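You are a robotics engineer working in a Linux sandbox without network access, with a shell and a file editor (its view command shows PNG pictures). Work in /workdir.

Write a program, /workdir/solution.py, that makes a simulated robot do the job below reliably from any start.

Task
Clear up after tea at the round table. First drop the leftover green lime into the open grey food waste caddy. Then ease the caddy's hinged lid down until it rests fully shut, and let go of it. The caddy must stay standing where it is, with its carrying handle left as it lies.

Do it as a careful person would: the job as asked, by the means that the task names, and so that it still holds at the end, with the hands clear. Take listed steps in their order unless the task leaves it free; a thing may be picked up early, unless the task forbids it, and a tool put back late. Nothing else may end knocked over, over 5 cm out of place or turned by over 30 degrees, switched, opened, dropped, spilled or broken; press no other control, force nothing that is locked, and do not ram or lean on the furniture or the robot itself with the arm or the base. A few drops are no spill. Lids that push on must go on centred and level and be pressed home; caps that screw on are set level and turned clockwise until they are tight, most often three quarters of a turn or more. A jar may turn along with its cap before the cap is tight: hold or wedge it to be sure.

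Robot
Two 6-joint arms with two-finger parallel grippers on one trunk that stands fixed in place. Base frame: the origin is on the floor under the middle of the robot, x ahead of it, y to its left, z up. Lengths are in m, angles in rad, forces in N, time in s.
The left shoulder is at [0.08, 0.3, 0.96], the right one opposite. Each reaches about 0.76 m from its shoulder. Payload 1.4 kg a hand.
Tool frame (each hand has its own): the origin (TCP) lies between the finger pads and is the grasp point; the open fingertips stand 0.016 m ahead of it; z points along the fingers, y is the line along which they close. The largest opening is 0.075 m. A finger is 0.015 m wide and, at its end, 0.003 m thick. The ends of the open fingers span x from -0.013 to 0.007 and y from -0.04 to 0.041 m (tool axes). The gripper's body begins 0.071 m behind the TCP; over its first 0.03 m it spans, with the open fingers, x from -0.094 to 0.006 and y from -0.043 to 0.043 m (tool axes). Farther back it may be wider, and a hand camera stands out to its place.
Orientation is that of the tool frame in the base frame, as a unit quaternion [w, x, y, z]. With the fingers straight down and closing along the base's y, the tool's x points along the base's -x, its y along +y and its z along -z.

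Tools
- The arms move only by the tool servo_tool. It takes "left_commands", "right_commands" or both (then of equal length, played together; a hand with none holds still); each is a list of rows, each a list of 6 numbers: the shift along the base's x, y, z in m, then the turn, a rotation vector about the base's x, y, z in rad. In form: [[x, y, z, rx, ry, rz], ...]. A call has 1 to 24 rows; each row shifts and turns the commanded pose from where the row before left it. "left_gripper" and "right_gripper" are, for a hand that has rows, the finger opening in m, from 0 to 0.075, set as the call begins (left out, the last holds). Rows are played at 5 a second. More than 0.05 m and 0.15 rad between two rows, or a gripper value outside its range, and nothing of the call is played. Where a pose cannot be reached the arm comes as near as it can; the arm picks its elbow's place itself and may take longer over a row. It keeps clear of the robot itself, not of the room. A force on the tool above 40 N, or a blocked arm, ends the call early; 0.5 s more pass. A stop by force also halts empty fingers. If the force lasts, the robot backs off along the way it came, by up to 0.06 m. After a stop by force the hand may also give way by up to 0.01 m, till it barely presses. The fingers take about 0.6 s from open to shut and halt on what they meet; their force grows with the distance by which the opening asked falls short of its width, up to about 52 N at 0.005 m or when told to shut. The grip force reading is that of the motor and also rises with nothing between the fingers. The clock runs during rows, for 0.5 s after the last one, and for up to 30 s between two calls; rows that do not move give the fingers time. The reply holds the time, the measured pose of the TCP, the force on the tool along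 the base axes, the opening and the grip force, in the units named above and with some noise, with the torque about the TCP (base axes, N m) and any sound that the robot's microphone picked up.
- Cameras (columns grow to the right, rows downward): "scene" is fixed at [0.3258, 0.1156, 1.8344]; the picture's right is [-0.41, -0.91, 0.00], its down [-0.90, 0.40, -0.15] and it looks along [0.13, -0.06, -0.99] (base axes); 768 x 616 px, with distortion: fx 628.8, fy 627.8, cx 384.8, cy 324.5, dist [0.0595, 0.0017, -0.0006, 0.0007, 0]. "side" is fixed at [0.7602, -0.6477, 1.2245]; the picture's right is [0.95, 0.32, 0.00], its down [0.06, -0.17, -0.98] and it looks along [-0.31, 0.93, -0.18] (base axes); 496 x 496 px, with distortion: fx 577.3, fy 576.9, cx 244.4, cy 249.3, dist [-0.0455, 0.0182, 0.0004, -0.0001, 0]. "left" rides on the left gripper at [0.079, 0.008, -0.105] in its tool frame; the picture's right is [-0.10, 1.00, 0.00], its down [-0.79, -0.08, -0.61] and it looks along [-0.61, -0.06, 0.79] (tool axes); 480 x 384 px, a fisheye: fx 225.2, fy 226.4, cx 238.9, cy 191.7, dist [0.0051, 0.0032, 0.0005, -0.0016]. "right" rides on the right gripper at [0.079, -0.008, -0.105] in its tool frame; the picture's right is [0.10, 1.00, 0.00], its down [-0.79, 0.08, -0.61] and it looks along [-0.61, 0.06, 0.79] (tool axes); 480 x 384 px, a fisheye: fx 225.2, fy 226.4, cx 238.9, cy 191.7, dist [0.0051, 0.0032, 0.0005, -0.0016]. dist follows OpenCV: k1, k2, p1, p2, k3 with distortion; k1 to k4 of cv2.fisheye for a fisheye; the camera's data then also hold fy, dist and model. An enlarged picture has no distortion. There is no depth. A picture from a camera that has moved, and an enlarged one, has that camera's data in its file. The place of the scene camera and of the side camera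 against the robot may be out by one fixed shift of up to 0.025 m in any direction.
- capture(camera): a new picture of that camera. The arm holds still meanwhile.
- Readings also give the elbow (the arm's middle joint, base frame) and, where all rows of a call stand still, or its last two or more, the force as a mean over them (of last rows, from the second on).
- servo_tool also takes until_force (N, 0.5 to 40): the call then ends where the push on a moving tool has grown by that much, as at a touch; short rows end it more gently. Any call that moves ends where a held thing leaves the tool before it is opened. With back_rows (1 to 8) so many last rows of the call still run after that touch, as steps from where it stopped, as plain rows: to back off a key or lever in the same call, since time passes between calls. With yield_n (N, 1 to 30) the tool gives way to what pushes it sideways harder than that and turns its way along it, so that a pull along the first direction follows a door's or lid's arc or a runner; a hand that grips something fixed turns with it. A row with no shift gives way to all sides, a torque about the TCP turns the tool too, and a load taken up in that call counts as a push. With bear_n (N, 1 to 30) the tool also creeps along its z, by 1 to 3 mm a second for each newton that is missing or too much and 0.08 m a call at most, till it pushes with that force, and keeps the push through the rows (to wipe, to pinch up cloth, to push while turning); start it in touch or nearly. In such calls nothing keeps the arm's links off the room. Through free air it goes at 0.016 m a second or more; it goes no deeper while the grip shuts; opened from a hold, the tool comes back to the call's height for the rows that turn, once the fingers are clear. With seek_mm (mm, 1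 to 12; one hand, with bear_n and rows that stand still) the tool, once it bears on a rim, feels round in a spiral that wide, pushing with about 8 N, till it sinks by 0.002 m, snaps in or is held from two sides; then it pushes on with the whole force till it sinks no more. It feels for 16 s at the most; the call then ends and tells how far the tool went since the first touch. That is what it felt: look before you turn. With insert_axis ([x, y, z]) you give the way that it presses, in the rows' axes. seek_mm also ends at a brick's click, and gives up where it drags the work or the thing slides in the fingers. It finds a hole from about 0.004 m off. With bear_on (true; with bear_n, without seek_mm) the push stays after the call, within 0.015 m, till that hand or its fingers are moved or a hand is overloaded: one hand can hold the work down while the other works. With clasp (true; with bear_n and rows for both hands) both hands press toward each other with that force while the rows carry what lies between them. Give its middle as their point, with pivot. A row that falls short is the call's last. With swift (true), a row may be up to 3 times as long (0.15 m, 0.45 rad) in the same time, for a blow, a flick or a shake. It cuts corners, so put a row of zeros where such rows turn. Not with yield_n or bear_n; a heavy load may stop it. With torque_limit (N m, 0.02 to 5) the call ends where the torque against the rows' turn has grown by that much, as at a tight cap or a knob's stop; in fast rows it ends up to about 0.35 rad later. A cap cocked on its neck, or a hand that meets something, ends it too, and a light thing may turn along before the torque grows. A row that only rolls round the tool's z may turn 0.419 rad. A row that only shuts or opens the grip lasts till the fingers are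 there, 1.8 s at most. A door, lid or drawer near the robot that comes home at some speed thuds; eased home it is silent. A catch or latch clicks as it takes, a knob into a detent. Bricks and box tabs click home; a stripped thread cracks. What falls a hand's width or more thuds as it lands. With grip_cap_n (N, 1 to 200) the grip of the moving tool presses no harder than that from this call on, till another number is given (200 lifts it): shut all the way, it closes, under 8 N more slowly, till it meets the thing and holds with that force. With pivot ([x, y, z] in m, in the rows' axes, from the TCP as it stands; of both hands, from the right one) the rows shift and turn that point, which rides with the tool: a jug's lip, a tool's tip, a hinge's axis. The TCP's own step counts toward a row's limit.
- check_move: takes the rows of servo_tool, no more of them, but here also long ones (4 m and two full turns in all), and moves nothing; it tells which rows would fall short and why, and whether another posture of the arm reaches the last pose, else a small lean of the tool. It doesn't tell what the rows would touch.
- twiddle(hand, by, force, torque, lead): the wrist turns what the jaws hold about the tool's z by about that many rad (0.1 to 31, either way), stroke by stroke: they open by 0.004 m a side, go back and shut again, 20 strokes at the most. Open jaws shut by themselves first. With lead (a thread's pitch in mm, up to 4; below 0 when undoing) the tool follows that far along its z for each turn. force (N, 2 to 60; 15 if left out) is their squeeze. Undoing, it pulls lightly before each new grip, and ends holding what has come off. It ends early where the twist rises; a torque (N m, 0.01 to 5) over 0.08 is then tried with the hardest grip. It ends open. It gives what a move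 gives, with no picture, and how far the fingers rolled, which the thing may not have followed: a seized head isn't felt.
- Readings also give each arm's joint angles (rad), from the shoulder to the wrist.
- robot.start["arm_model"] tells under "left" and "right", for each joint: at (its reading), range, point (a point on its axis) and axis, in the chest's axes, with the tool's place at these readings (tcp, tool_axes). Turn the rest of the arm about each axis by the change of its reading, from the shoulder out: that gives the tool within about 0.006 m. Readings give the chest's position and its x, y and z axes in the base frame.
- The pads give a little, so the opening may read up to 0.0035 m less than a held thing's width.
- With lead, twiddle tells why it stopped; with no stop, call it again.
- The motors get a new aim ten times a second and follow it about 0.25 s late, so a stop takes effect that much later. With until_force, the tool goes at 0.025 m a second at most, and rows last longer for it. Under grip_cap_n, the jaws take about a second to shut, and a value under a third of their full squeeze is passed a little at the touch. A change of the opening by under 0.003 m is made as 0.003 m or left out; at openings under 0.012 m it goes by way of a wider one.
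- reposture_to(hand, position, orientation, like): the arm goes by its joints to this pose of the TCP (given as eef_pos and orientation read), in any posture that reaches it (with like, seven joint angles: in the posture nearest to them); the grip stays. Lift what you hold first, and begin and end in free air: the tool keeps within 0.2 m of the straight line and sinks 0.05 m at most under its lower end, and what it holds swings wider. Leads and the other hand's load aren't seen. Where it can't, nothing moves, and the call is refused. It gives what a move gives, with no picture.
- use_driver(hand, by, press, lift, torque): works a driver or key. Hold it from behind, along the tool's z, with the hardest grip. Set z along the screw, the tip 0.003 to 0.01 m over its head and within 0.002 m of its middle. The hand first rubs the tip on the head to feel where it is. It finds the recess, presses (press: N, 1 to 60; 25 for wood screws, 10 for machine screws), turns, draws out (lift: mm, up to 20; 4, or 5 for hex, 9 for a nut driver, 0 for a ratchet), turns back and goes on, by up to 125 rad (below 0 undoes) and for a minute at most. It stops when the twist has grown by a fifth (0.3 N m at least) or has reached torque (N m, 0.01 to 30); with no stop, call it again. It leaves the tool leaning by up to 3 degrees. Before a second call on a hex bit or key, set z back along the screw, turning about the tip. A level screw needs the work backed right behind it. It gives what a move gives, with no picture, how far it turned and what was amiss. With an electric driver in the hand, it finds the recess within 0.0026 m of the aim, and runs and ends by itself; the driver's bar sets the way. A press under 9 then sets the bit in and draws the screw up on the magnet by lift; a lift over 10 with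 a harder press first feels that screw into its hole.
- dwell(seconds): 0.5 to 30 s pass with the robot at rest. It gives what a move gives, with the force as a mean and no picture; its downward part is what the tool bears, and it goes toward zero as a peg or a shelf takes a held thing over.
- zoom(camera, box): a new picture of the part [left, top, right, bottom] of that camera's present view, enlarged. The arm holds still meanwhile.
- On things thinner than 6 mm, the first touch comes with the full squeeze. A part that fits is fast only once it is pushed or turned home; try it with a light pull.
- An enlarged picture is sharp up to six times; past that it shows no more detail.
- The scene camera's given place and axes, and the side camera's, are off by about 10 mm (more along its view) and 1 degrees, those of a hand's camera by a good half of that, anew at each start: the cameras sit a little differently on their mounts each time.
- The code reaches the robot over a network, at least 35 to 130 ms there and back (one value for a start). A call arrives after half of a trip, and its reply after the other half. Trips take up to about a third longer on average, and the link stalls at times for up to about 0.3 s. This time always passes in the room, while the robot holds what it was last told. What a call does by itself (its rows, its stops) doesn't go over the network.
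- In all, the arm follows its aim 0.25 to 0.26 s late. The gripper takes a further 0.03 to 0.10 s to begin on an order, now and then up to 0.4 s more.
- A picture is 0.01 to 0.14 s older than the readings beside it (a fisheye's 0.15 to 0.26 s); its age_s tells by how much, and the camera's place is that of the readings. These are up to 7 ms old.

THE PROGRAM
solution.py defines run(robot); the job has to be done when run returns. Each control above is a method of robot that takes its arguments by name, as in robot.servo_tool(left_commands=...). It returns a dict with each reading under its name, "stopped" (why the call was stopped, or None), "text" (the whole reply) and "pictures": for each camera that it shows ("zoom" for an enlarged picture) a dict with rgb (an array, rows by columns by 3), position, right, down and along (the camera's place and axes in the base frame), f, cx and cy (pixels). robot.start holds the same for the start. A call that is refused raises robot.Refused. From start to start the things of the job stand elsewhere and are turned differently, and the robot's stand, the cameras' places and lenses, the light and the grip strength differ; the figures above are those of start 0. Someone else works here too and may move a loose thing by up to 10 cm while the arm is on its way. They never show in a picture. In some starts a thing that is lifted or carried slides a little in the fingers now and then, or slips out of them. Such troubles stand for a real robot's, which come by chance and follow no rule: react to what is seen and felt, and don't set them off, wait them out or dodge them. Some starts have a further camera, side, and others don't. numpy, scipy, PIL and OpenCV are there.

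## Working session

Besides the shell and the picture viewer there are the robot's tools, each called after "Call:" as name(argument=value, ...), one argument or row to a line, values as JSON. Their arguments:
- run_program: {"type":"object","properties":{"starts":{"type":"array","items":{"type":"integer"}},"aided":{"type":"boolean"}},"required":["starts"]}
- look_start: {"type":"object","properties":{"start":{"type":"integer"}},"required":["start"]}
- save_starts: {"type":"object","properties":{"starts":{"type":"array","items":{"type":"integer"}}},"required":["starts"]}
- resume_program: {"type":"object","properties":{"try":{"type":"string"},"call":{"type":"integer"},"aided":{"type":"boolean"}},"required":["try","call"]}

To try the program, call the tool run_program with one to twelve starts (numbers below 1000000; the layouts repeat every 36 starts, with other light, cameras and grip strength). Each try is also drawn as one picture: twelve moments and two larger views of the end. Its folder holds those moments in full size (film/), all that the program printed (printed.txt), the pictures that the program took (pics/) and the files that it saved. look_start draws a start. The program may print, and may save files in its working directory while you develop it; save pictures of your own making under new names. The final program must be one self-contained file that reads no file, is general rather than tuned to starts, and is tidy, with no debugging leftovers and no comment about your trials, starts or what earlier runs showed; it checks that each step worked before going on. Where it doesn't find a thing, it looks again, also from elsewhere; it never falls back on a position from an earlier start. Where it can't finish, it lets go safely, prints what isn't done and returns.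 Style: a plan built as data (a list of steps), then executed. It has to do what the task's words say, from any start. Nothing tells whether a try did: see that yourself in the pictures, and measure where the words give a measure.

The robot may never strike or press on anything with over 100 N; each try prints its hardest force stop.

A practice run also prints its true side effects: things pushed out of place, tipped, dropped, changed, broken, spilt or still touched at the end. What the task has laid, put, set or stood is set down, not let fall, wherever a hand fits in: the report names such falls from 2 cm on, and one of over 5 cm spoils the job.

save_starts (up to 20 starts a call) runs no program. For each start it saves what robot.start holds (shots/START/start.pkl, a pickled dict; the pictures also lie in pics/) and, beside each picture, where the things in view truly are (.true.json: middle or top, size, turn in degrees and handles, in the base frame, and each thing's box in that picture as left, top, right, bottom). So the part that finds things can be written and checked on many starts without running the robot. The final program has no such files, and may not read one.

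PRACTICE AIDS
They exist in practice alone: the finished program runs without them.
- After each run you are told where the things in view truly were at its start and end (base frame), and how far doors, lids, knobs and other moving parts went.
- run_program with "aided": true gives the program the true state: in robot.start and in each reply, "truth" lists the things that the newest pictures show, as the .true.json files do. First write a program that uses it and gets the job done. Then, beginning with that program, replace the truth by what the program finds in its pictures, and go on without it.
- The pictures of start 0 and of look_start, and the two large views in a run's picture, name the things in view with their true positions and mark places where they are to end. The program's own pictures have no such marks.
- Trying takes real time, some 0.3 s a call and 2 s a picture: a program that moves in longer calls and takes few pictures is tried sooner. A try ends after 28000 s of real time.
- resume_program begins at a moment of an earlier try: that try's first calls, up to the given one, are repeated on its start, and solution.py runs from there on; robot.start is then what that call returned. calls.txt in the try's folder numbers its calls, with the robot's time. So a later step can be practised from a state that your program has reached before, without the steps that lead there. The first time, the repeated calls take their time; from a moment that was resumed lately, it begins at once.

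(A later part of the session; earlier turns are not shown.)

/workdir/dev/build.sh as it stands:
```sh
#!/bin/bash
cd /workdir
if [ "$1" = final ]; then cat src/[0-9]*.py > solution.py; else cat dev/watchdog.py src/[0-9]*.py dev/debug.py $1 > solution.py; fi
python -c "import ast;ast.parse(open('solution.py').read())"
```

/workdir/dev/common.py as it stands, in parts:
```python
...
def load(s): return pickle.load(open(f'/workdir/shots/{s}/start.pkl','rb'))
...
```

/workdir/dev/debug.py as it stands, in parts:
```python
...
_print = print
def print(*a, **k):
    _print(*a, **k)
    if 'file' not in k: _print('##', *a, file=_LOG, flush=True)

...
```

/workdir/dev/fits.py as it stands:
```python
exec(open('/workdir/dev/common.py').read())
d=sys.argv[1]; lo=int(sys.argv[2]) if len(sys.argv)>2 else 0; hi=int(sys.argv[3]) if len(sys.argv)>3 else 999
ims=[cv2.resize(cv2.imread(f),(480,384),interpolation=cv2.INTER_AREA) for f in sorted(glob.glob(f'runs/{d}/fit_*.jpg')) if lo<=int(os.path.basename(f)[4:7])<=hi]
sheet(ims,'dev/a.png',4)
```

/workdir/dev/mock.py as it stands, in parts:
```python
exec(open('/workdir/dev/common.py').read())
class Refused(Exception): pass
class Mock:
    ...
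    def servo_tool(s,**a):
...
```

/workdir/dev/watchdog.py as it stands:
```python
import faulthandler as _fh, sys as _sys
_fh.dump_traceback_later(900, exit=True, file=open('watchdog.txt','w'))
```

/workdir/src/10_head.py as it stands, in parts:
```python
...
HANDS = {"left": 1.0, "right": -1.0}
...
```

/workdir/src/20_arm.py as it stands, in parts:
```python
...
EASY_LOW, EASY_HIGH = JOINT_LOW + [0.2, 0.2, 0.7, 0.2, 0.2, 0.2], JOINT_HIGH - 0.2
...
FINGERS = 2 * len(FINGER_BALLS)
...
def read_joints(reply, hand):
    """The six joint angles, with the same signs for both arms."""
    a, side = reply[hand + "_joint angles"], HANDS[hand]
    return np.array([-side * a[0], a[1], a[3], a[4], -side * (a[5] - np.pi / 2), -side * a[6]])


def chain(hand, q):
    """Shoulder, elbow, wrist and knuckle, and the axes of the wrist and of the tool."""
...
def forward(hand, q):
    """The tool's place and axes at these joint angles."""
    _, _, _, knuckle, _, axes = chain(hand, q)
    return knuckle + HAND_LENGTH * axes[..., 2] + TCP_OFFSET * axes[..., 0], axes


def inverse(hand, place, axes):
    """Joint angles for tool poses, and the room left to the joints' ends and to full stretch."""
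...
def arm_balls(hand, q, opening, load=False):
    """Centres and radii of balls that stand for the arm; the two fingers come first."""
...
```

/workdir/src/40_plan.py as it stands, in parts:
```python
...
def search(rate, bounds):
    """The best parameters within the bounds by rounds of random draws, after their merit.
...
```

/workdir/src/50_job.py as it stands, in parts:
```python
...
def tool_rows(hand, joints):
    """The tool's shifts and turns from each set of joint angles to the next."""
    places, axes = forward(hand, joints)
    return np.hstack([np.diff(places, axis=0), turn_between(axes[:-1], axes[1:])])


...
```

```bash
cd /workdir && grep -v "err" runs/012_start5/log.txt | head -30 | cut -c1-220; echo ------; head -48 runs/012_start6/log.txt | cut -c1-220
```

```text
## step find_caddy
2 t1.1 left l [0.397 0.299 0.885] op 0.075 Fz 0.5 lid 108.0 [0.626, 0.037, 0.819] [0.437, 0.243, 0.744]   
4 t2.4 right l [0.397 0.299 0.885] op 0.075 Fz -0.8 lid 108.0 [0.626, 0.037, 0.819] [0.437, 0.243, 0.744]   
   fit left finge True match 0.83 n 108 lid 108.0 tcp in caddy [-159.  300.  157.] shift [0. 0. 0.] sd [1044.  1012.5    6.8]
   fit right finge True match 0.81 n 108 lid 108.0 tcp in caddy [-157. -299.  156.] shift [0. 0. 0.] sd [1043.8 1012.2    6.8]
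5 t2.4 scene l [0.397 0.299 0.885] op 0.075 Fz -0.8 lid 108.0 [0.626, 0.037, 0.819] [0.437, 0.243, 0.744]   
   fit scene caddy True match 0.77 n 274 lid 108.0 
   fit left caddy True match 0.45 n 68 lid 108.1 tcp in caddy [-340.  -44.  149.] shift [-17.1   1.1  -8.7] sd [12.9  8.3  4.5]
   fit right caddy True match 0.68 n 138 lid 108.1 tcp in caddy [ 127. -404.  160.] shift [-16.    4.    4.5] sd [9.5 6.6 3.2]
## step pick_up_lime
6 t2.4 scene l [0.397 0.299 0.885] op 0.075 Fz -0.8 lid 108.0 [0.626, 0.037, 0.819] [0.437, 0.243, 0.744]   
   fit scene caddy True match 0.78 n 272 lid 108.2 
7 t2.4 scene l [0.397 0.299 0.885] op 0.075 Fz -0.8 lid 108.0 [0.626, 0.037, 0.819] [0.437, 0.243, 0.744]   
8 t2.4 scene l [0.397 0.299 0.885] op 0.075 Fz -0.8 lid 108.0 [0.626, 0.037, 0.819] [0.437, 0.243, 0.744]   
   lime scene True [0.44  0.257 0.746] [(0.02, 0.84)]
   plan left 0.94 [ 3.128 -0.007 -0.418  0.001]
   plan right -inf [ 2.296 -0.368 -0.319  0.007]
9 t9.4 rows5 d[ 59. -53. -45.] l [0.454 0.249 0.842] op 0.075 Fz 0.6 lid 108.0 [0.626, 0.037, 0.819] [0.437, 0.243, 0.744]   
11 t10.5 left l [0.454 0.249 0.842] op 0.075 Fz -0.6 lid 108.0 [0.626, 0.037, 0.819] [0.437, 0.243, 0.744]   
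   fit left caddy False match 0.08 n 78 lid 108.2 tcp in caddy [-279.  -29.  105.] shift [ 1.  -1.2 -0.7] sd [10.2  6.7  4.4]
   lime left True [0.405 0.252 0.746] [(0.118, 0.9)]
## Could not pick up the lime: things are no longer where they were.
12 t12.5 rows4 d[0. 0. 0.] l [0.454 0.249 0.842] op 0.075 Fz -0.1 lid 108.0 [0.626, 0.037, 0.819] [0.437, 0.243, 0.744]   
## step pick_up_lime
13 t12.5 scene l [0.454 0.249 0.842] op 0.075 Fz -0.1 lid 108.0 [0.626, 0.037, 0.819] [0.437, 0.243, 0.744]   
   fit scene caddy True match 0.78 n 272 lid 108.1 
14 t12.5 scene l [0.454 0.249 0.842] op 0.075 Fz -0.1 lid 108.0 [0.626, 0.037, 0.819] [0.437, 0.243, 0.744]   
15 t12.5 scene l [0.454 0.249 0.842] op 0.075 Fz -0.1 lid 108.0 [0.626, 0.037, 0.819] [0.437, 0.243, 0.744]   
   lime scene True [0.441 0.258 0.746] [(0.02, 0.87)]
   plan left 0.95 [ 3.163  0.008 -0.357  0.001]
------
## step find_caddy
2 t1.1 left l [0.394 0.299 0.891] op 0.0751 Fz 0.5 lid 108.0 [0.437, -0.038, 0.819] [0.358, 0.112, 0.744]   
4 t2.4 right l [0.394 0.299 0.891] op 0.0751 Fz 0.3 lid 108.0 [0.437, -0.038, 0.819] [0.358, 0.112, 0.744]   
   fit left finge True match 0.87 n 108 lid 108.0 tcp in caddy [-162.  299.  164.] shift [0. 0. 0.] sd [1043.9 1013.     6.8]
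   fit right finge True match 0.79 n 108 lid 108.0 tcp in caddy [-158. -298.  157.] shift [0. 0. 0.] sd [1043.4 1012.4    6.8]
5 t2.4 scene l [0.394 0.299 0.891] op 0.0751 Fz 0.3 lid 108.0 [0.437, -0.038, 0.819] [0.358, 0.112, 0.744]   
   fit scene caddy True match 0.71 n 257 lid 107.8 
   fit left caddy True match 0.58 n 88 lid 107.9 tcp in caddy [-242.  236.  175.] shift [17.5  9.7 11.3] sd [5.6 5.8 3.2]
   fit right caddy True match 0.63 n 127 lid 107.8 tcp in caddy [ 147. -215.  158.] shift [-3.5 -4.5 -0.6] sd [2.4 2.4 1.7]
## step pick_up_lime
6 t2.4 scene l [0.394 0.299 0.891] op 0.0751 Fz 0.3 lid 108.0 [0.437, -0.038, 0.819] [0.358, 0.112, 0.744]   
   fit scene caddy True match 0.71 n 257 lid 107.8 
7 t2.4 scene l [0.394 0.299 0.891] op 0.0751 Fz 0.3 lid 108.0 [0.437, -0.038, 0.819] [0.358, 0.112, 0.744]   
8 t2.4 scene l [0.394 0.299 0.891] op 0.0751 Fz 0.3 lid 108.0 [0.437, -0.038, 0.819] [0.358, 0.112, 0.744]   
   lime scene True [0.352 0.114 0.746] [(0.023, 0.88)]
   plan left 0.05 [ 2.852  0.512 -1.875 -0.   ]
   plan right 0.08 [2.961 0.756 1.312 0.002]
9 t19.6 rows15 d[ 33. 342. 245.] r [0.43  0.046 1.12 ] op 0.0751 Fz -7.6 lid 108.0 [0.437, -0.038, 0.819] [0.358, 0.112, 0.744]   
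10 t22.9 rows15 d[-131.  101. -327.] r [0.307 0.126 0.829] op 0.0751 Fz 0.2 lid 108.0 [0.437, -0.038, 0.819] [0.358, 0.112, 0.744]   SHORT
      err [  6.8 -19.9  22.2] [-3.6 -7.   6.5 -1.9 -6.3 -7.4]
12 t24.0 right r [0.307 0.126 0.829] op 0.0751 Fz -0.2 lid 108.0 [0.437, -0.038, 0.819] [0.358, 0.112, 0.744]   
   fit right caddy True match 0.63 n 74 lid 107.8 tcp in caddy [-203.   36.  108.] shift [-6.1  0.5  7.2] sd [1.8 2.3 2.3]
   lime right True [0.349 0.115 0.746] [(0.104, 0.67)]
13 t24.0 scene r [0.307 0.126 0.829] op 0.0751 Fz -0.2 lid 108.0 [0.437, -0.038, 0.819] [0.358, 0.112, 0.744]   
   fit scene caddy True match 0.71 n 257 lid 107.8 
14 t26.3 rows9 d[ 22.  -1. -66.] r [0.307 0.126 0.829] op 0.0751 Fz -0.6 lid 108.0 [0.437, -0.038, 0.819] [0.358, 0.112, 0.744]   SHORT
      err [-20.7  -2.4  62. ] [ 0.2 -8.  -0.8  8.8 -6.  -1.7]
15 t27.2 rows7 d[ 17.   2. -50.] r [0.307 0.126 0.829] op 0.0751 Fz 0.2 lid 108.0 [0.437, -0.038, 0.819] [0.358, 0.112, 0.744]   SHORT
      err [-16.9  -2.7  49.7] [ 0.2 -6.4 -0.6  7.1 -4.8 -1.4]
16 t28.1 rows7 d[ 17.   2. -50.] r [0.307 0.126 0.829] op 0.0751 Fz 0.7 lid 108.0 [0.437, -0.038, 0.819] [0.358, 0.112, 0.744]   SHORT
      err [-16.9  -2.7  49.7] [ 0.2 -6.4 -0.6  7.1 -4.8 -1.4]
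17 t29.0 rows7 d[ 17.   2. -50.] r [0.307 0.126 0.829] op 0.0751 Fz 0.3 lid 108.0 [0.437, -0.038, 0.819] [0.358, 0.112, 0.744]   SHORT
      err [-16.9  -2.7  49.7] [ 0.2 -6.4 -0.6  7.1 -4.8 -1.4]
19 t30.1 right r [0.307 0.126 0.829] op 0.0751 Fz 1.5 lid 108.0 [0.437, -0.038, 0.819] [0.358, 0.112, 0.744]   
   fit right caddy True match 0.66 n 74 lid 107.8 tcp in caddy [-204.   36.  108.] shift [-0.9 -0.1 -0.1] sd [1.6 2.2 2.1]
   lime right True [0.349 0.115 0.745] [(0.104, 0.68)]
20 t31.5 rows16 d[ 46. -11. -90.] r [0.307 0.126 0.829] op 0.0751 Fz -0.5 lid 108.0 [0.437, -0.038, 0.819] [0.358, 0.112, 0.744]   SHORT
      err [-47.2   9.7  90.5] [ 3.6 -9.8 -3.9 17.  -5.9  2.9]
21 t32.4 rows13 d[ 38.  -7. -73.] r [0.307 0.126 0.829] op 0.0751 Fz 0.5 lid 108.0 [0.437, -0.038, 0.819] [0.358, 0.112, 0.744]   SHORT
      err [-38.5   5.8  72.6] [ 2.9 -7.9 -3.1 13.6 -4.7  2.3]
22 t33.2 rows13 d[ 38.  -7. -73.] r [0.307 0.126 0.829] op 0.0751 Fz 0.0 lid 108.0 [0.437, -0.038, 0.819] [0.358, 0.112, 0.744]   SHORT
      err [-38.3   6.3  73.1] [ 2.9 -7.9 -3.2 13.6 -4.7  2.3]
23 t34.0 rows13 d[ 38.  -7. -73.] r [0.307 0.126 0.829] op 0.0751 Fz -0.5 lid 108.0 [0.437, -0.038, 0.819] [0.358, 0.112, 0.744]   SHORT
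      err [-38.4   6.2  73. ] [ 2.9 -7.9 -3.2 13.6 -4.7  2.3]
24 t38.9 rows7 d[0. 0. 0.] r [0.307 0.126 0.828] op 0.0 Fz 0.6 lid 108.0 [0.437, -0.038, 0.819] [0.358, 0.112, 0.744]   
## Could not pick up the lime: the fingers missed the lime.
25 t41.4 rows4 d[0. 0. 0.] r [0.307 0.126 0.828] op 0.0747 Fz -0.7 lid 108.0 [0.437, -0.038, 0.819] [0.358, 0.112, 0.744]   
## step pick_up_lime
```

```bash
cd /workdir && ls runs/012_start6 | head -20; sed -n 9,15p runs/012_start6/calls.txt | cut -c1-600; python dev/fits.py 012_start5 0 20
```

```text
calls.txt
film
film.png
fit_005_left.jpg
fit_005_right.jpg
fit_005_scene.jpg
fit_006_scene.jpg
fit_012_right.jpg
fit_013_scene.jpg
fit_019_right.jpg
fit_026_scene.jpg
fit_031_right.jpg
fit_032_scene.jpg
fit_038_right.jpg
fit_045_scene.jpg
fit_050_right.jpg
fit_051_scene.jpg
fit_057_right.jpg
fit_064_scene.jpg
fit_069_right.jpg
9 19.6 s servo_tool
10 22.9 s servo_tool
11 24.0 s dwell
12 24.1 s capture
13 24.7 s capture
14 26.3 s servo_tool
15 27.2 s servo_tool
```

View /workdir/dev/a.png

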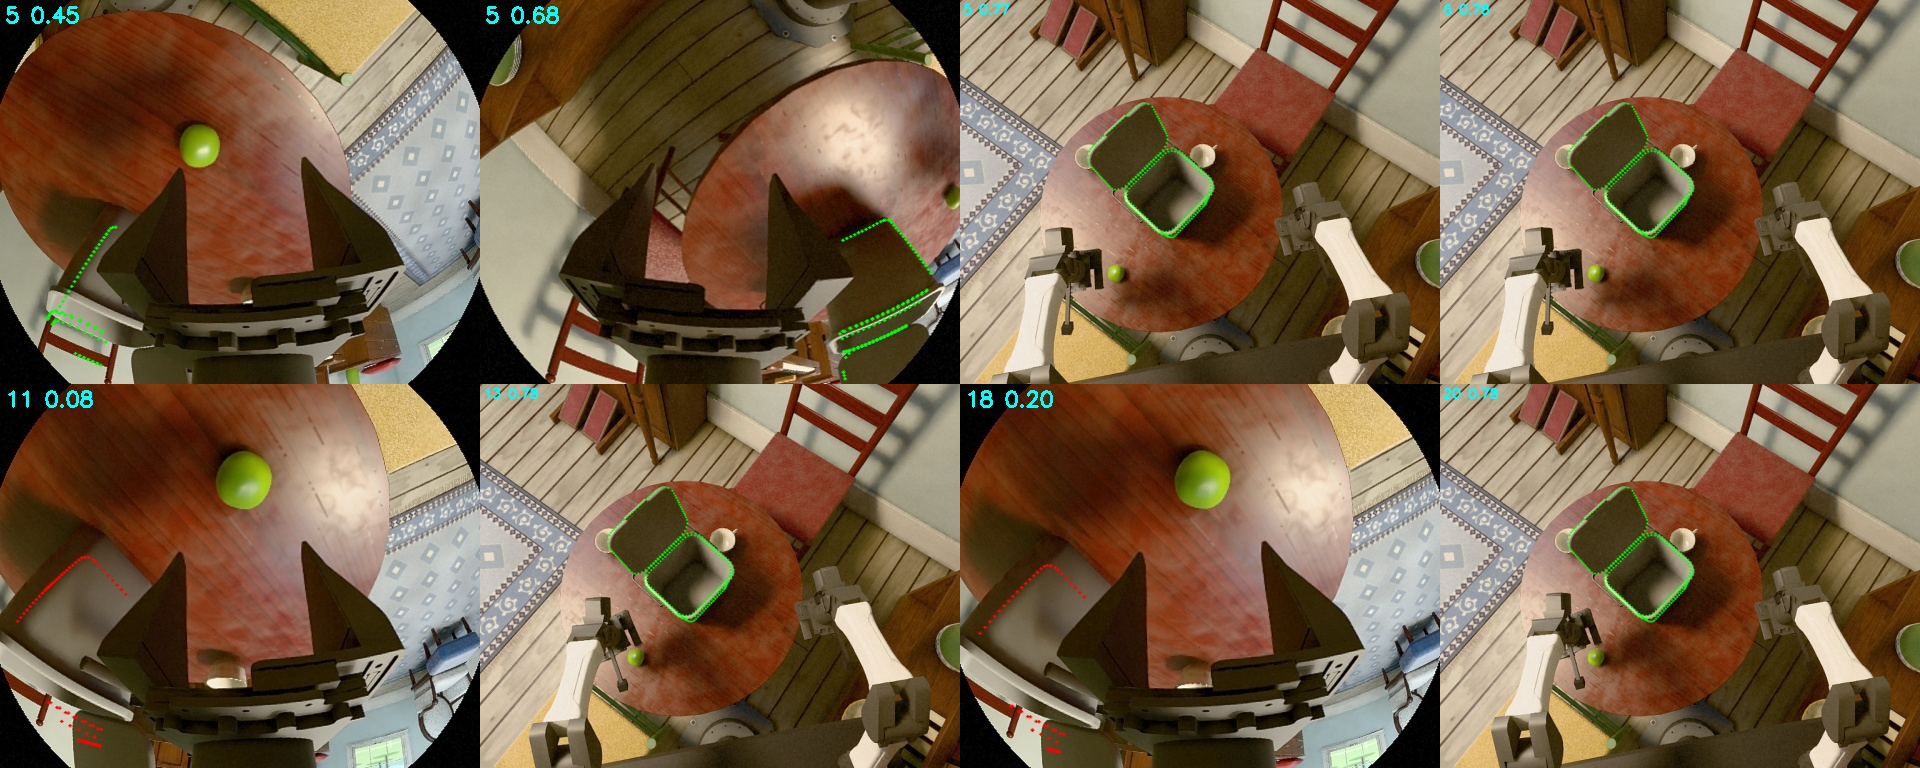

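```bash
cd /workdir && cat > dev/e4.py <<'EOF'

def run(robot):
    r = robot.start
    _print({k: v for k, v in r.items() if 'joint' in k or 'elbow' in k or 'pos' in k or 'orient' in k})
    r = robot.servo_tool(right_commands=[[0.007, 0, -0.02, 0, 0, 0]] * 2)
    _print(r['text'][:900])
    for rows in ([[0.02, 0, -0.06, 0, 0, 0]], [[0, -0.03, 0, 0, 0, 0], [0.02, 0, -0.06, 0, 0, 0]], [[0.03, 0, 0, 0, 0, 0], [0.02, 0, -0.06, 0, 0, 0]], [[0, 0.03, 0, 0, 0, 0]], [[-0.03, 0, 0, 0, 0, 0]]):
        c = robot.check_move(right_commands=rows)
        _print(rows, {k: v for k, v in c.items() if k != 'pictures'})
EOF
dev/build.sh dev/e4.py
```

```text
(no output)
```

Call:
resume_program(
  try="012_start6",
  call=10,
  aided=true,
)

```text
start 6: the program ran to its end; ended at 25 s after 6 calls; force stops 0; side effects: none; picture: runs/013_start6/film.png
truly, at the start (base frame, m): lime middle [0.358, 0.112, 0.744], turned -47.0 degrees; food waste caddy middle [0.437, -0.038, 0.819], turned -40.0 degrees; food waste caddy lid middle [0.522, 0.061, 1.004], turned to 108.0 degrees (shut 0.0, open 108.0); food waste caddy handle middle [0.498, 0.033, 0.878], turned to -94.0 degrees (shut -94.0, open 94.0); cornflower teacup middle [0.641, -0.121, 0.754], turned -59.0 degrees
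truly, at the end (base frame, m): lime middle [0.358, 0.112, 0.744], turned -47.0 degrees; food waste caddy middle [0.437, -0.038, 0.819], turned -40.0 degrees; food waste caddy lid middle [0.522, 0.061, 1.004], turned to 108.0 degrees (shut 0.0, open 108.0); food waste caddy handle middle [0.498, 0.033, 0.878], turned to -94.0 degrees (shut -94.0, open 94.0); cornflower teacup middle [0.641, -0.121, 0.754], turned -59.0 degrees
truly, parts that move: food waste caddy lid turns from 0 (shut) to 108 (open) degrees: 108 at the start, 108 to 108 on the way, 108 at the end; food waste caddy handle turns from -94 (shut) to 94 (open) degrees: -94 at the start, -94 to -94 on the way, -94 at the end
107, 0.084, 0.059], 'yaw': -59.0, 'tilt': 0, 'foot_top_z': [0.725, 0.784]}]}
[[0, 0.03, 0, 0, 0, 0]] {'stopped': None, 'text': 'every row is in reach', 'every row is in reach': '', 'truth': [{'name': 'lime', 'centre': [0.358, 0.112, 0.744], 'size': [0.052, 0.05, 0.048], 'yaw': -47.0, 'tilt': 34, 'foot_top_z': [0.707, 0.78]}, {'name': 'food waste caddy', 'centre': [0.437, -0.038, 0.819], 'size': [0.216, 0.19, 0.188], 'yaw': -40.0, 'tilt': 0, 'foot_top_z': [0.725, 0.913]}, {'name': 'food waste caddy lid', 'centre': [0.522, 0.061, 1.004], 'handles': [[0.54, 0.083, 1.1]], 'moves': 'turns', 'axis': [-0.76, 0.65, 0.0], 'pivot': [0.499, 0.034, 0.914], 'now': 108.0, 'shut_open': [0.0, 108.0]}, {'name': 'food waste caddy handle', 'centre': [0.498, 0.033, 0.878], 'handles': [[0.519, 0.058, 0.876]], 'moves': 'turns', 'axis': [0.76, -0.65, 0.0], 'pivot': [0.437, -0.038, 0.885], 'now': -94.0, 'shut_open': [-94.0, 94.0]}, {'name': 'cornflower teacup', 'centre': [0.641, -0.121, 0.754], 'size': [0.107, 0.084, 0.059], 'yaw': -59.0, 'tilt': 0, 'foot_top_z': [0.725, 0.784]}]}
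[[-0.03, 0, 0, 0, 0, 0]] {'stopped': None, 'text': "right hand would fall short: row 1 (row 1: the arm would meet the robot's body; short by 0.029 m and 0.0 rad; no clear posture reaches the last pose from here; it does with the tool turned by [0.105, 0.244, 0.0] rad about the base axes)", 'right hand would fall short': "row 1 (row 1: the arm would meet the robot's body; short by 0.029 m and 0.0 rad; no clear posture reaches the last pose from here; it does with the tool turned by [0.105, 0.244, 0.0] rad about the base axes)", 'truth': [{'name': 'lime', 'centre': [0.358, 0.112, 0.744], 'size': [0.052, 0.05, 0.048], 'yaw': -47.0, 'tilt': 34, 'foot_top_z': [0.707, 0.78]}, {'name': 'food waste caddy', 'centre': [0.437, -0.038, 0.819], 'size': [0.216, 0.19, 0.188], 'yaw': -40.0, 'tilt': 0, 'foot_top_z': [0.725, 0.913]}, {'name': 'food waste caddy lid', 'centre': [0.522, 0.061, 1.004], 'handles': [[0.54, 0.083, 1.1]], 'moves': 'turns', 'axis': [-0.76, 0.65, 0.0], 'pivot': [0.499, 0.034, 0.914], 'now': 108.0, 'shut_open': [0.0, 108.0]}, {'name': 'food waste caddy handle', 'centre': [0.498, 0.033, 0.878], 'handles': [[0.519, 0.058, 0.876]], 'moves': 'turns', 'axis': [0.76, -0.65, 0.0], 'pivot': [0.437, -0.038, 0.885], 'now': -94.0, 'shut_open': [-94.0, 94.0]}, {'name': 'cornflower teacup', 'centre': [0.641, -0.121, 0.754], 'size': [0.107, 0.084, 0.059], 'yaw': -59.0, 'tilt': 0, 'foot_top_z': [0.725, 0.784]}]}
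```

```bash
cd /workdir && cut -c1-700 runs/013_start6/printed.txt | sed "s/'truth.*//" | head -20
```

```text
{'left_eef_pos': [0.3936, 0.2995, 0.8913], 'left_orientation': [-0.006, 0.005, 1.0, 0.003], 'left_joint angles': [0.005, 0.459, 0.0, 1.614, 1.08, 1.576, -0.005], 'left_elbow': [0.1969, 0.2989, 1.197], 'right_eef_pos': [0.3072, 0.126, 0.8286], 'right_orientation': [0.31, 0.196, 0.928, -0.067], 'right_joint angles': [1.178, 1.004, 0.0, 0.967, 1.192, 2.217, 1.602], 'right_elbow': [0.1531, -0.076, 1.1021], "right joints allow a turn about the tool's z of": [0.349, 0.0], 'chest position': [-0.0001, 0.0, 0.9599]}
clock: 23.8
left_eef_pos: [0.3936, 0.2995, 0.8913]
left_orientation: [-0.006, 0.005, 1.0, 0.003]
left_wrist_force: [0.0, -0.7, -0.9]
left_ft_torque: [0.02, -0.02, 0.01]
left_opening: 0.0751
left_grip_force: 0.0
left_joint angles: [0.005, 0.459, 0.0, 1.614, 1.08, 1.576, -0.005]
left_elbow: [0.1969, 0.2989, 1.197]
right_eef_pos: [0.3071, 0.1262, 0.8287]
right_orientation: [0.31, 0.196, 0.928, -0.066]
right_wrist_force: [-0.7, -4.0, 0.4]
right_ft_torque: [-0.01, 0.04, 0.04]
right_opening: 0.0751
right_grip_force: 0.2
right_joint angles: [1.178, 1.004, 0.0, 0.967, 1.192, 2.217, 1.602]
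right_elbow: [0.1531, -0.076, 1.1021]
right hand out of reach, approached as far as the arm can: row 1 (row 1: the arm would meet the robot's body; short by 0.022 m and 0.0 rad)
right joints allow a turn about the tool's z of: [0.349, 0.0]
```

```bash
cd /workdir && cat > dev/e5.py <<'EOF'

def run(robot):
    import json
    rng = np.random.default_rng(1); out = []
    for n in range(260):
        hand = ['right', 'left'][n % 4 == 3]; side = HANDS[hand]
        q0 = read_joints(robot.start, hand)
        for _ in range(200):
            q1 = rng.uniform(EASY_LOW, EASY_HIGH); q1[0] = -side * rng.uniform(0.5, 1.38); q1[1] = rng.uniform(0.0, 1.7)
            p, a = forward(hand, q1)
            if 0.72 < p[2] < 1.2 and a[2, 2] < 0.3 and inverse(hand, p, a)[1] > 0.02 and np.abs(inverse(hand, p, a)[0] - q1).max() < 1e-3: break
        Q = np.linspace(q0, q1, 25)
        try:
            c = robot.check_move(**{hand + '_commands': tool_rows(hand, Q).tolist()})
            out.append([hand, q0.tolist(), q1.tolist(), c['text']])
        except robot.Refused as e:
            out.append([hand, q0.tolist(), q1.tolist(), 'REFUSED ' + str(e)])
    json.dump(out, open('probe.json', 'w'))
EOF
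dev/build.sh dev/e5.py
```

```text
(no output)
```

Call:
resume_program(
  try="012_start6",
  call=1,
)

```text
start 6: the program ran to its end; ended at 39 s after 260 calls; force stops 0; side effects: none; picture: runs/014_start6/film.png
truly, at the start (base frame, m): lime middle [0.358, 0.112, 0.744], turned -47.0 degrees; food waste caddy middle [0.437, -0.038, 0.819], turned -40.0 degrees; food waste caddy lid middle [0.522, 0.061, 1.004], turned to 108.0 degrees (shut 0.0, open 108.0); food waste caddy handle middle [0.498, 0.033, 0.878], turned to -94.0 degrees (shut -94.0, open 94.0); cornflower teacup middle [0.641, -0.121, 0.754], turned -59.0 degrees
truly, at the end (base frame, m): lime middle [0.358, 0.112, 0.744], turned -47.0 degrees; food waste caddy middle [0.437, -0.038, 0.819], turned -40.0 degrees; food waste caddy lid middle [0.522, 0.061, 1.004], turned to 108.0 degrees (shut 0.0, open 108.0); food waste caddy handle middle [0.498, 0.033, 0.878], turned to -94.0 degrees (shut -94.0, open 94.0); cornflower teacup middle [0.641, -0.121, 0.754], turned -59.0 degrees
truly, parts that move: food waste caddy lid turns from 0 (shut) to 108 (open) degrees: 108 at the start, 108 to 108 on the way, 108 at the end; food waste caddy handle turns from -94 (shut) to 94 (open) degrees: -94 at the start, -94 to -94 on the way, -94 at the end
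```

```bash
cd /workdir && cat > dev/t_probe.py <<'EOF'
exec(open('dev/common.py').read())
import re,collections
D=json.load(open('runs/014_start6/probe.json'))
print(collections.Counter(re.sub(r'[-\d.]+','#',d[3])[:150] for d in D).most_common(8))
print([d[3][:330] for d in D if 'body' in d[3]][:2])
EOF
python dev/t_probe.py
```

```text
[('every row is in reach', 165), ("right hand would fall short: row #, #, #, # (row #: the arm would meet the robot's body; short by # m and # rad; no clear posture reaches the last pos", 9), ("right hand would fall short: row # (row #: the arm would meet the robot's body; short by # m and # rad; no clear posture reaches the last pose from he", 7), ("right hand would fall short: row #, #, #, #, # (row #: the arm would meet the robot's body; short by # m and # rad; no clear posture reaches the last ", 7), ("right hand would fall short: row #, #, #, #, #, # (row #: the arm would meet the robot's body; short by # m and # rad; no clear posture reaches the la", 6), ("right hand would fall short: row #, #, #, #, #, #, #, #, #, # (row #: the arm would meet the robot's body; short by # m and # rad; no clear posture re", 6), ("left hand would fall short: row #, # (row #: the arm would meet the robot's body; short by # m and # rad; no clear posture reaches the last pose from ", 5), ("right hand would fall short: row #, #, #, #, #, #, #, #, #, #, #, #, # (row #: the arm would meet the robot's body; short by # m and # rad; no clear p", 5)]
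["left hand would fall short: row 23, 24 (row 23: the arm would meet the robot's body; short by 0.023 m and 0.017 rad; no clear posture reaches the last pose from here)", "right hand would fall short: row 19, 20, 21, 22, 23, 24 (row 19: the arm would meet the robot's body; short by 0.008 m and 0.052 rad; no clear posture reaches the last pose from here; it does with the tool turned by [-0.384, -0.192, -0.314] rad about the base axes)"]
```

```bash
cd /workdir && cat > dev/t_probe.py <<'EOF'
exec(open('dev/common.py').read())
import re,collections
D=json.load(open('runs/014_start6/probe.json'))
print(collections.Counter((re.search(r'\(row \d+: ([^;]*)',d[3]) or [0,'ok'])[1] for d in D))
free=[];hit=[]
for h,q0,q1,t in D:
    Q=np.linspace(q0,q1,25); m=re.search(r'\(row (\d+): ([^;]*); short by ([\d.]+) m',t)
    k=int(m[1]) if m else 25
    free+=[(h,q) for q in Q[:k]]
    if m and 'body' in m[2]: hit.append((h,Q[k],Q[k-1]))
pickle.dump((free,hit),open('/tmp/probe.pkl','wb'))
def pts(h,q):
    s,e,w,k,_,a=chain(h,q); m=np.array([1,-HANDS[h],1]); return [p*m for p in (e,w,k,forward(h,q)[0])]
for h,q,_ in sorted(hit,key=lambda a:pts(a[0],a[1])[0][2])[::2]: print(h[0],*pts(h,q))
EOF
python dev/t_probe.py
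```

```text
Counter({'ok': 165, "the arm would meet the robot's body": 82, 'the arm would meet the other arm': 13})
l [ 0.171 -0.039  0.949] [0.252 0.153 0.806] [0.281 0.22  0.818] [0.273 0.39  0.847]
r [ 0.147 -0.038  1.023] [0.221 0.185 0.931] [0.241 0.244 0.891] [0.172 0.361 0.785]
r [ 0.259 -0.132  1.07 ] [ 0.311 -0.089  0.827] [ 0.266 -0.127  0.781] [ 0.164 -0.248  0.715]
r [ 0.226 -0.106  1.079] [ 0.249 -0.079  0.829] [ 0.203 -0.133  0.806] [ 0.277 -0.286  0.78 ]
l [ 0.271 -0.171  1.094] [ 0.383 -0.103  0.878] [ 0.334 -0.133  0.831] [ 0.178 -0.067  0.798]
l [ 0.224 -0.119  1.099] [ 0.302 -0.033  0.875] [ 0.259 -0.081  0.838] [ 0.203 -0.239  0.799]
r [ 0.211 -0.118  1.111] [ 0.228 -0.097  0.861] [ 0.263 -0.054  0.812] [0.168 0.062 0.728]
r [ 0.245 -0.167  1.123] [ 0.313 -0.118  0.885] [ 0.275 -0.145  0.828] [ 0.123 -0.124  0.749]
r [ 0.227 -0.149  1.126] [ 0.199 -0.174  0.876] [ 0.177 -0.194  0.809] [ 0.247 -0.332  0.732]
l [ 0.194 -0.122  1.129] [0.304 0.023 0.954] [ 0.283 -0.004  0.888] [ 0.158 -0.018  0.771]
r [ 0.164 -0.11   1.136] [0.274 0.092 1.031] [0.282 0.107 0.959] [0.152 0.155 0.857]
r [ 0.246 -0.195  1.14 ] [ 0.279 -0.177  0.891] [ 0.235 -0.201  0.836] [ 0.271 -0.363  0.79 ]
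l [ 0.207 -0.157  1.148] [ 0.337 -0.029  0.974] [ 0.311 -0.055  0.91 ] [ 0.197 -0.083  0.784]
r [ 0.22  -0.18   1.153] [ 0.249 -0.159  0.903] [ 0.201 -0.194  0.859] [ 0.208 -0.365  0.833]
l [ 0.15  -0.122  1.153] [0.245 0.067 1.016] [0.269 0.113 0.963] [0.144 0.201 0.882]
l [ 0.204 -0.163  1.155] [ 0.317 -0.056  0.957] [ 0.277 -0.094  0.908] [ 0.129 -0.006  0.895]
r [ 0.226 -0.193  1.156] [ 0.338 -0.121  0.942] [ 0.3   -0.146  0.884] [ 0.165 -0.175  0.781]
r [ 0.142 -0.124  1.158] [ 0.172 -0.059  0.916] [ 0.192 -0.017  0.859] [0.287 0.019 0.72 ]
r [ 0.222 -0.193  1.158] [ 0.365 -0.099  0.974] [ 0.332 -0.121  0.911] [ 0.192 -0.114  0.811]
r [ 0.215 -0.196  1.164] [ 0.291 -0.145  0.929] [ 0.241 -0.179  0.886] [ 0.247 -0.347  0.848]
l [ 0.219 -0.214  1.169] [ 0.342 -0.149  0.958] [ 0.312 -0.165  0.893] [ 0.193 -0.164  0.767]
l [ 0.2   -0.192  1.172] [ 0.292 -0.121  0.948] [ 0.269 -0.139  0.881] [ 0.164 -0.171  0.748]
r [ 0.206 -0.203  1.174] [ 0.319 -0.127  0.961] [ 0.288 -0.148  0.898] [ 0.166 -0.163  0.777]
r [ 0.12  -0.143  1.178] [0.191 0.044 1.024] [0.213 0.102 0.984] [0.15  0.222 0.877]
r [ 0.212 -0.237  1.181] [ 0.325 -0.19   0.96 ] [ 0.286 -0.206  0.899] [ 0.167 -0.258  0.785]
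r [ 0.191 -0.208  1.184] [ 0.339 -0.104  1.008] [ 0.308 -0.126  0.944] [ 0.18  -0.096  0.832]
r [ 0.164 -0.183  1.186] [ 0.259 -0.075  0.979] [ 0.239 -0.098  0.912] [ 0.175 -0.185  0.778]
r [ 0.127 -0.167  1.191] [0.214 0.006 1.03 ] [0.234 0.045 0.97 ] [0.128 0.131 0.864]
r [ 0.17  -0.202  1.192] [ 0.252 -0.13   0.964] [ 0.211 -0.166  0.914] [ 0.196 -0.319  0.836]
r [ 0.184 -0.229  1.194] [ 0.326 -0.147  1.002] [ 0.287 -0.169  0.943] [ 0.198 -0.234  0.811]
r [ 0.182 -0.234  1.196] [ 0.293 -0.173  0.977] [ 0.274 -0.183  0.907] [ 0.186 -0.171  0.759]
r [ 0.167 -0.216  1.197] [ 0.311 -0.104  1.023] [ 0.292 -0.119  0.953] [ 0.196 -0.123  0.81 ]
r [ 0.122 -0.19   1.202] [ 0.218 -0.022  1.04 ] [0.239 0.016 0.981] [0.141 0.119 0.884]
r [ 0.171 -0.249  1.204] [ 0.283 -0.198  0.984] [ 0.279 -0.2    0.91 ] [ 0.282 -0.307  0.775]
l [ 0.122 -0.202  1.206] [ 0.196 -0.087  0.994] [ 0.231 -0.032  0.959] [0.132 0.093 0.894]
r [ 0.141 -0.229  1.209] [ 0.235 -0.148  0.99 ] [ 0.23  -0.152  0.916] [ 0.189 -0.181  0.751]
r [ 0.118 -0.218  1.212] [ 0.192 -0.113  0.995] [ 0.177 -0.135  0.925] [ 0.252 -0.265  0.841]
r [ 0.116 -0.256  1.219] [ 0.275 -0.129  1.071] [ 0.249 -0.15   1.005] [ 0.137 -0.157  0.874]
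r [ 0.116 -0.267  1.22 ] [ 0.248 -0.191  1.019] [ 0.243 -0.194  0.946] [ 0.195 -0.223  0.783]
l [ 0.092 -0.252  1.221] [ 0.167 -0.141  1.008] [ 0.19  -0.108  0.945] [ 0.286 -0.065  0.809]
r [ 0.098 -0.262  1.222] [ 0.211 -0.148  1.028] [ 0.199 -0.161  0.956] [ 0.261 -0.285  0.855]
```

```bash
cd /workdir && cat > dev/t_probe2.py <<'EOF'
exec(open('dev/common.py').read())
free,hit=pickle.load(open('/tmp/probe.pkl','rb'))
q6=np.array([1.178,1.004,0.967,1.192,2.217-np.pi/2,1.602]); 
def balls(L): 
    C=np.array([arm_balls(h,q,0.075)[0] for h,q in L]); return C,arm_balls('left',q6,0.075)[1]
F,R=balls([f for f in free if abs(f[1][0])>0.3]); H,_=balls([(h,q) for h,q,_ in hit]); S,_=balls([('right',q6)])
print(len(F),len(H), chain('right',q6)[:4])
def dist(C,p):
    d=np.stack([C[...,0]-p[0],np.abs(C[...,1])-p[1],C[...,2]-p[2]],-1)
    return np.linalg.norm(np.maximum(d,0),axis=-1)+np.minimum(d.max(-1),0)-R
def loss(p):
    f=dist(F,p).min(1)-p[3]; h=dist(H,p).min(1)-p[3]
    return (np.minimum(f,0)**2).sum()*0.3+(np.maximum(h,0)**2).sum()+ (dist(S,p).min()-p[3])**2
from scipy.optimize import minimize
rng=np.random.default_rng(0); res=[]
for i in range(12):
    r=minimize(loss,rng.uniform([0.05,0.05,0.9,0],[0.15,0.3,1.2,0.03]),method='Nelder-Mead',options=dict(maxfev=300)); res.append((r.fun,r.x))
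for f,x in sorted(res,key=lambda a:a[0])[:4]: print(f,x)
p=min(res,key=lambda a:a[0])[1]
f=dist(F,p)-p[3]; h=dist(H,p)-p[3]
print('free worst',np.sort(f.min(1))[:12]*1000, f.argmin(1)[np.argsort(f.min(1))[:12]])
o=np.argsort(-h.min(1))[:14]; print('hit worst',h.min(1)[o]*1000,h.argmin(1)[o]); print((dist(S,p)-p[3]).min()*1000,dist(S,p).argmin(),len(R),FINGERS)
EOF
timeout 500 python dev/t_probe2.py
```

```text
3624 82 (array([ 0.068, -0.282,  0.96 ]), array([ 0.153, -0.076,  1.102]), array([0.248, 0.154, 1.062]), array([0.248, 0.153, 0.988]))
0.010821973179187868 [ 0.119  1.595  1.027 -0.06 ]
0.010821973355856747 [ 0.11   0.597  1.018 -0.051]
0.021072328079978535 [ 0.351  0.358  1.085 -0.192]
0.021072884086497774 [ 0.23   0.237  0.962 -0.07 ]
free worst [-41.287 -39.513 -39.265 -33.838 -32.548 -27.986 -24.298 -20.073 -19.915 -19.013 -18.543 -18.008] [52 18 52 18 17 18  1 52 63 33 63 63]
hit worst [20.03  19.332 18.293 16.461 15.637 15.583 13.921 13.875 12.765 11.489 11.369 11.357 11.167 11.06 ] [63 63 63 63 63 63 63 63 63 63 63 63 63 63]
-16.63077141004997 63 64 34
```

View /workdir/runs/012_start6/film.png

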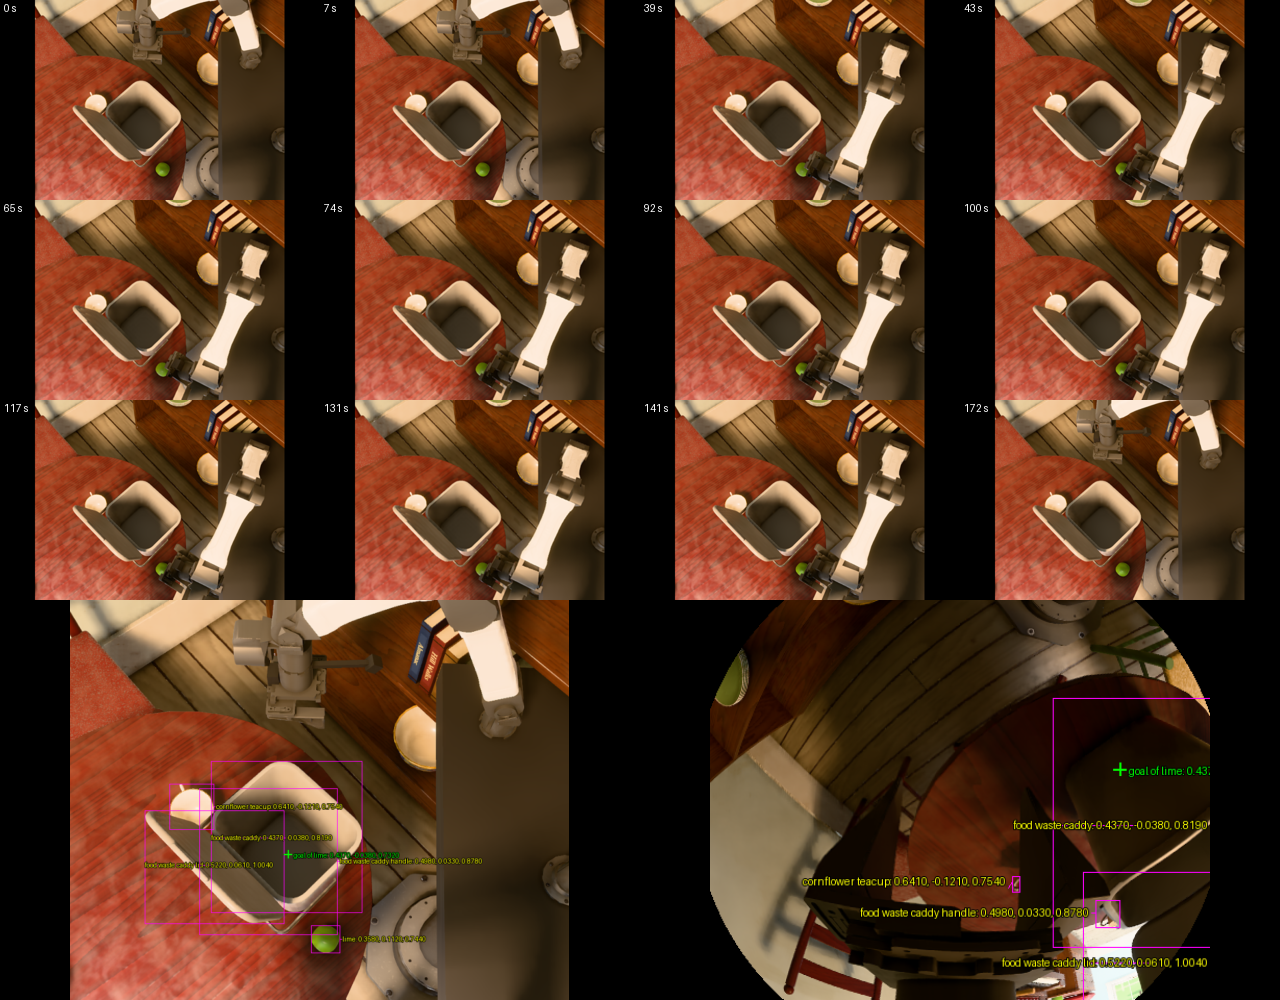

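```bash
cd /workdir && cat > dev/t_probe2.py <<'EOF'
exec(open('dev/common.py').read())
free,hit=pickle.load(open('/tmp/probe.pkl','rb'))
q6=np.array([1.178,1.004,0.967,1.192,2.217-np.pi/2,1.602]); 
def balls(L): 
    C=np.array([arm_balls(h,q,0.075)[0] for h,q in L]); return C[:,:-2],arm_balls('left',q6,0.075)[1][:-2]
fr=[f for f in free if abs(f[1][0])>0.3]
F,R=balls(fr); H,_=balls([(h,q) for h,q,_ in hit]); S,_=balls([('right',q6)])
def dist(C,p):
    d=np.stack([C[...,0]-p[0],C[...,2]-p[1],p[2]-C[...,2]],-1)
    return np.linalg.norm(np.maximum(d,0),axis=-1)+np.minimum(d.max(-1),0)-R
def loss(p):
    f=dist(F,p).min(1)-p[3]; h=dist(H,p).min(1)-p[3]
    return (np.minimum(f,0)**2).sum()*0.3+(np.clip(h,0,0.03)**2).sum()
from scipy.optimize import minimize
rng=np.random.default_rng(0); res=[]
for i in range(10):
    r=minimize(loss,rng.uniform([0.08,0.85,0.6,0],[0.18,0.95,0.85,0.03]),method='Nelder-Mead',options=dict(maxfev=300)); res.append((r.fun,r.x))
for f,x in sorted(res,key=lambda a:a[0])[:4]: print(f,x)
p=min(res,key=lambda a:a[0])[1]
f=dist(F,p)-p[3]; h=dist(H,p)-p[3]
print('free worst',np.sort(f.min(1))[:12]*1000, f.argmin(1)[np.argsort(f.min(1))[:12]])
o=np.argsort(-h.min(1))[:12]
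for i in o: print(hit[i][0][0],hit[i][1],'%.0f'%(h[i].min()*1000),h[i].argmin(),H[i,h[i].argmin()])
d=(dist(S,p)-p[3])[0]; print(d.min()*1000,d.argmin(),S[0,d.argmin()],S[0,49:53])
EOF
timeout 500 python dev/t_probe2.py
```

```text
0.001335813073046956 [0.153 0.845 0.796 0.01 ]
0.0013358149684748709 [0.153 0.845 0.796 0.01 ]
0.0013358170187386022 [0.153 0.845 0.796 0.01 ]
0.001336588804191312 [0.154 0.846 0.795 0.009]
free worst [-12.762 -11.328 -10.555 -10.178 -10.063  -6.064  -6.009  -5.48   -4.949  -4.805  -4.144  -3.843] [52 57 53 52 52 52 52 52 48 52 52 52]
r [ 1.222  0.073  2.166  0.762 -1.226  1.44 ] 104 33 [ 0.054 -0.039  0.971]
r [ 0.514  0.821  2.41   0.646  0.916 -1.447] 10 16 [ 0.185 -0.309  0.797]
l [-1.103  0.748  1.641 -0.029  1.209  0.356] 6 0 [ 0.162 -0.232  0.86 ]
l [-0.657  0.318  2.801 -0.857  1.009  1.29 ] 5 32 [0.177 0.076 0.857]
l [-0.76   0.741  1.971  1.285  1.082 -1.085] 4 16 [0.157 0.101 0.871]
r [ 0.788  0.128  2.561  0.699  0.645 -1.131] 4 16 [ 0.178 -0.227  0.851]
r [0.641 0.751 2.489 0.836 1.133 0.611] 2 13 [ 0.177 -0.306  0.8  ]
r [ 0.619  0.525  2.035  0.979 -0.747  1.058] 1 18 [ 0.155 -0.068  0.858]
l [-0.977  0.143  2.679 -0.254 -0.074  1.607] 1 43 [0.179 0.073 0.852]
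r [ 1.071  0.842  1.397  0.668 -0.992 -0.099] 1 17 [0.166 0.158 0.818]
r [ 0.83   0.75   2.361 -0.392 -0.75  -0.098] 0 13 [ 0.167 -0.02   0.778]
l [-0.548  1.039  1.799  1.187  1.098  0.572] 0 17 [0.166 0.044 0.831]
6.870715108421467 52 [0.184 0.181 0.867] [[0.311 0.125 0.959]
 [0.237 0.157 0.904]
 [0.215 0.167 0.886]
 [0.184 0.181 0.867]]
```

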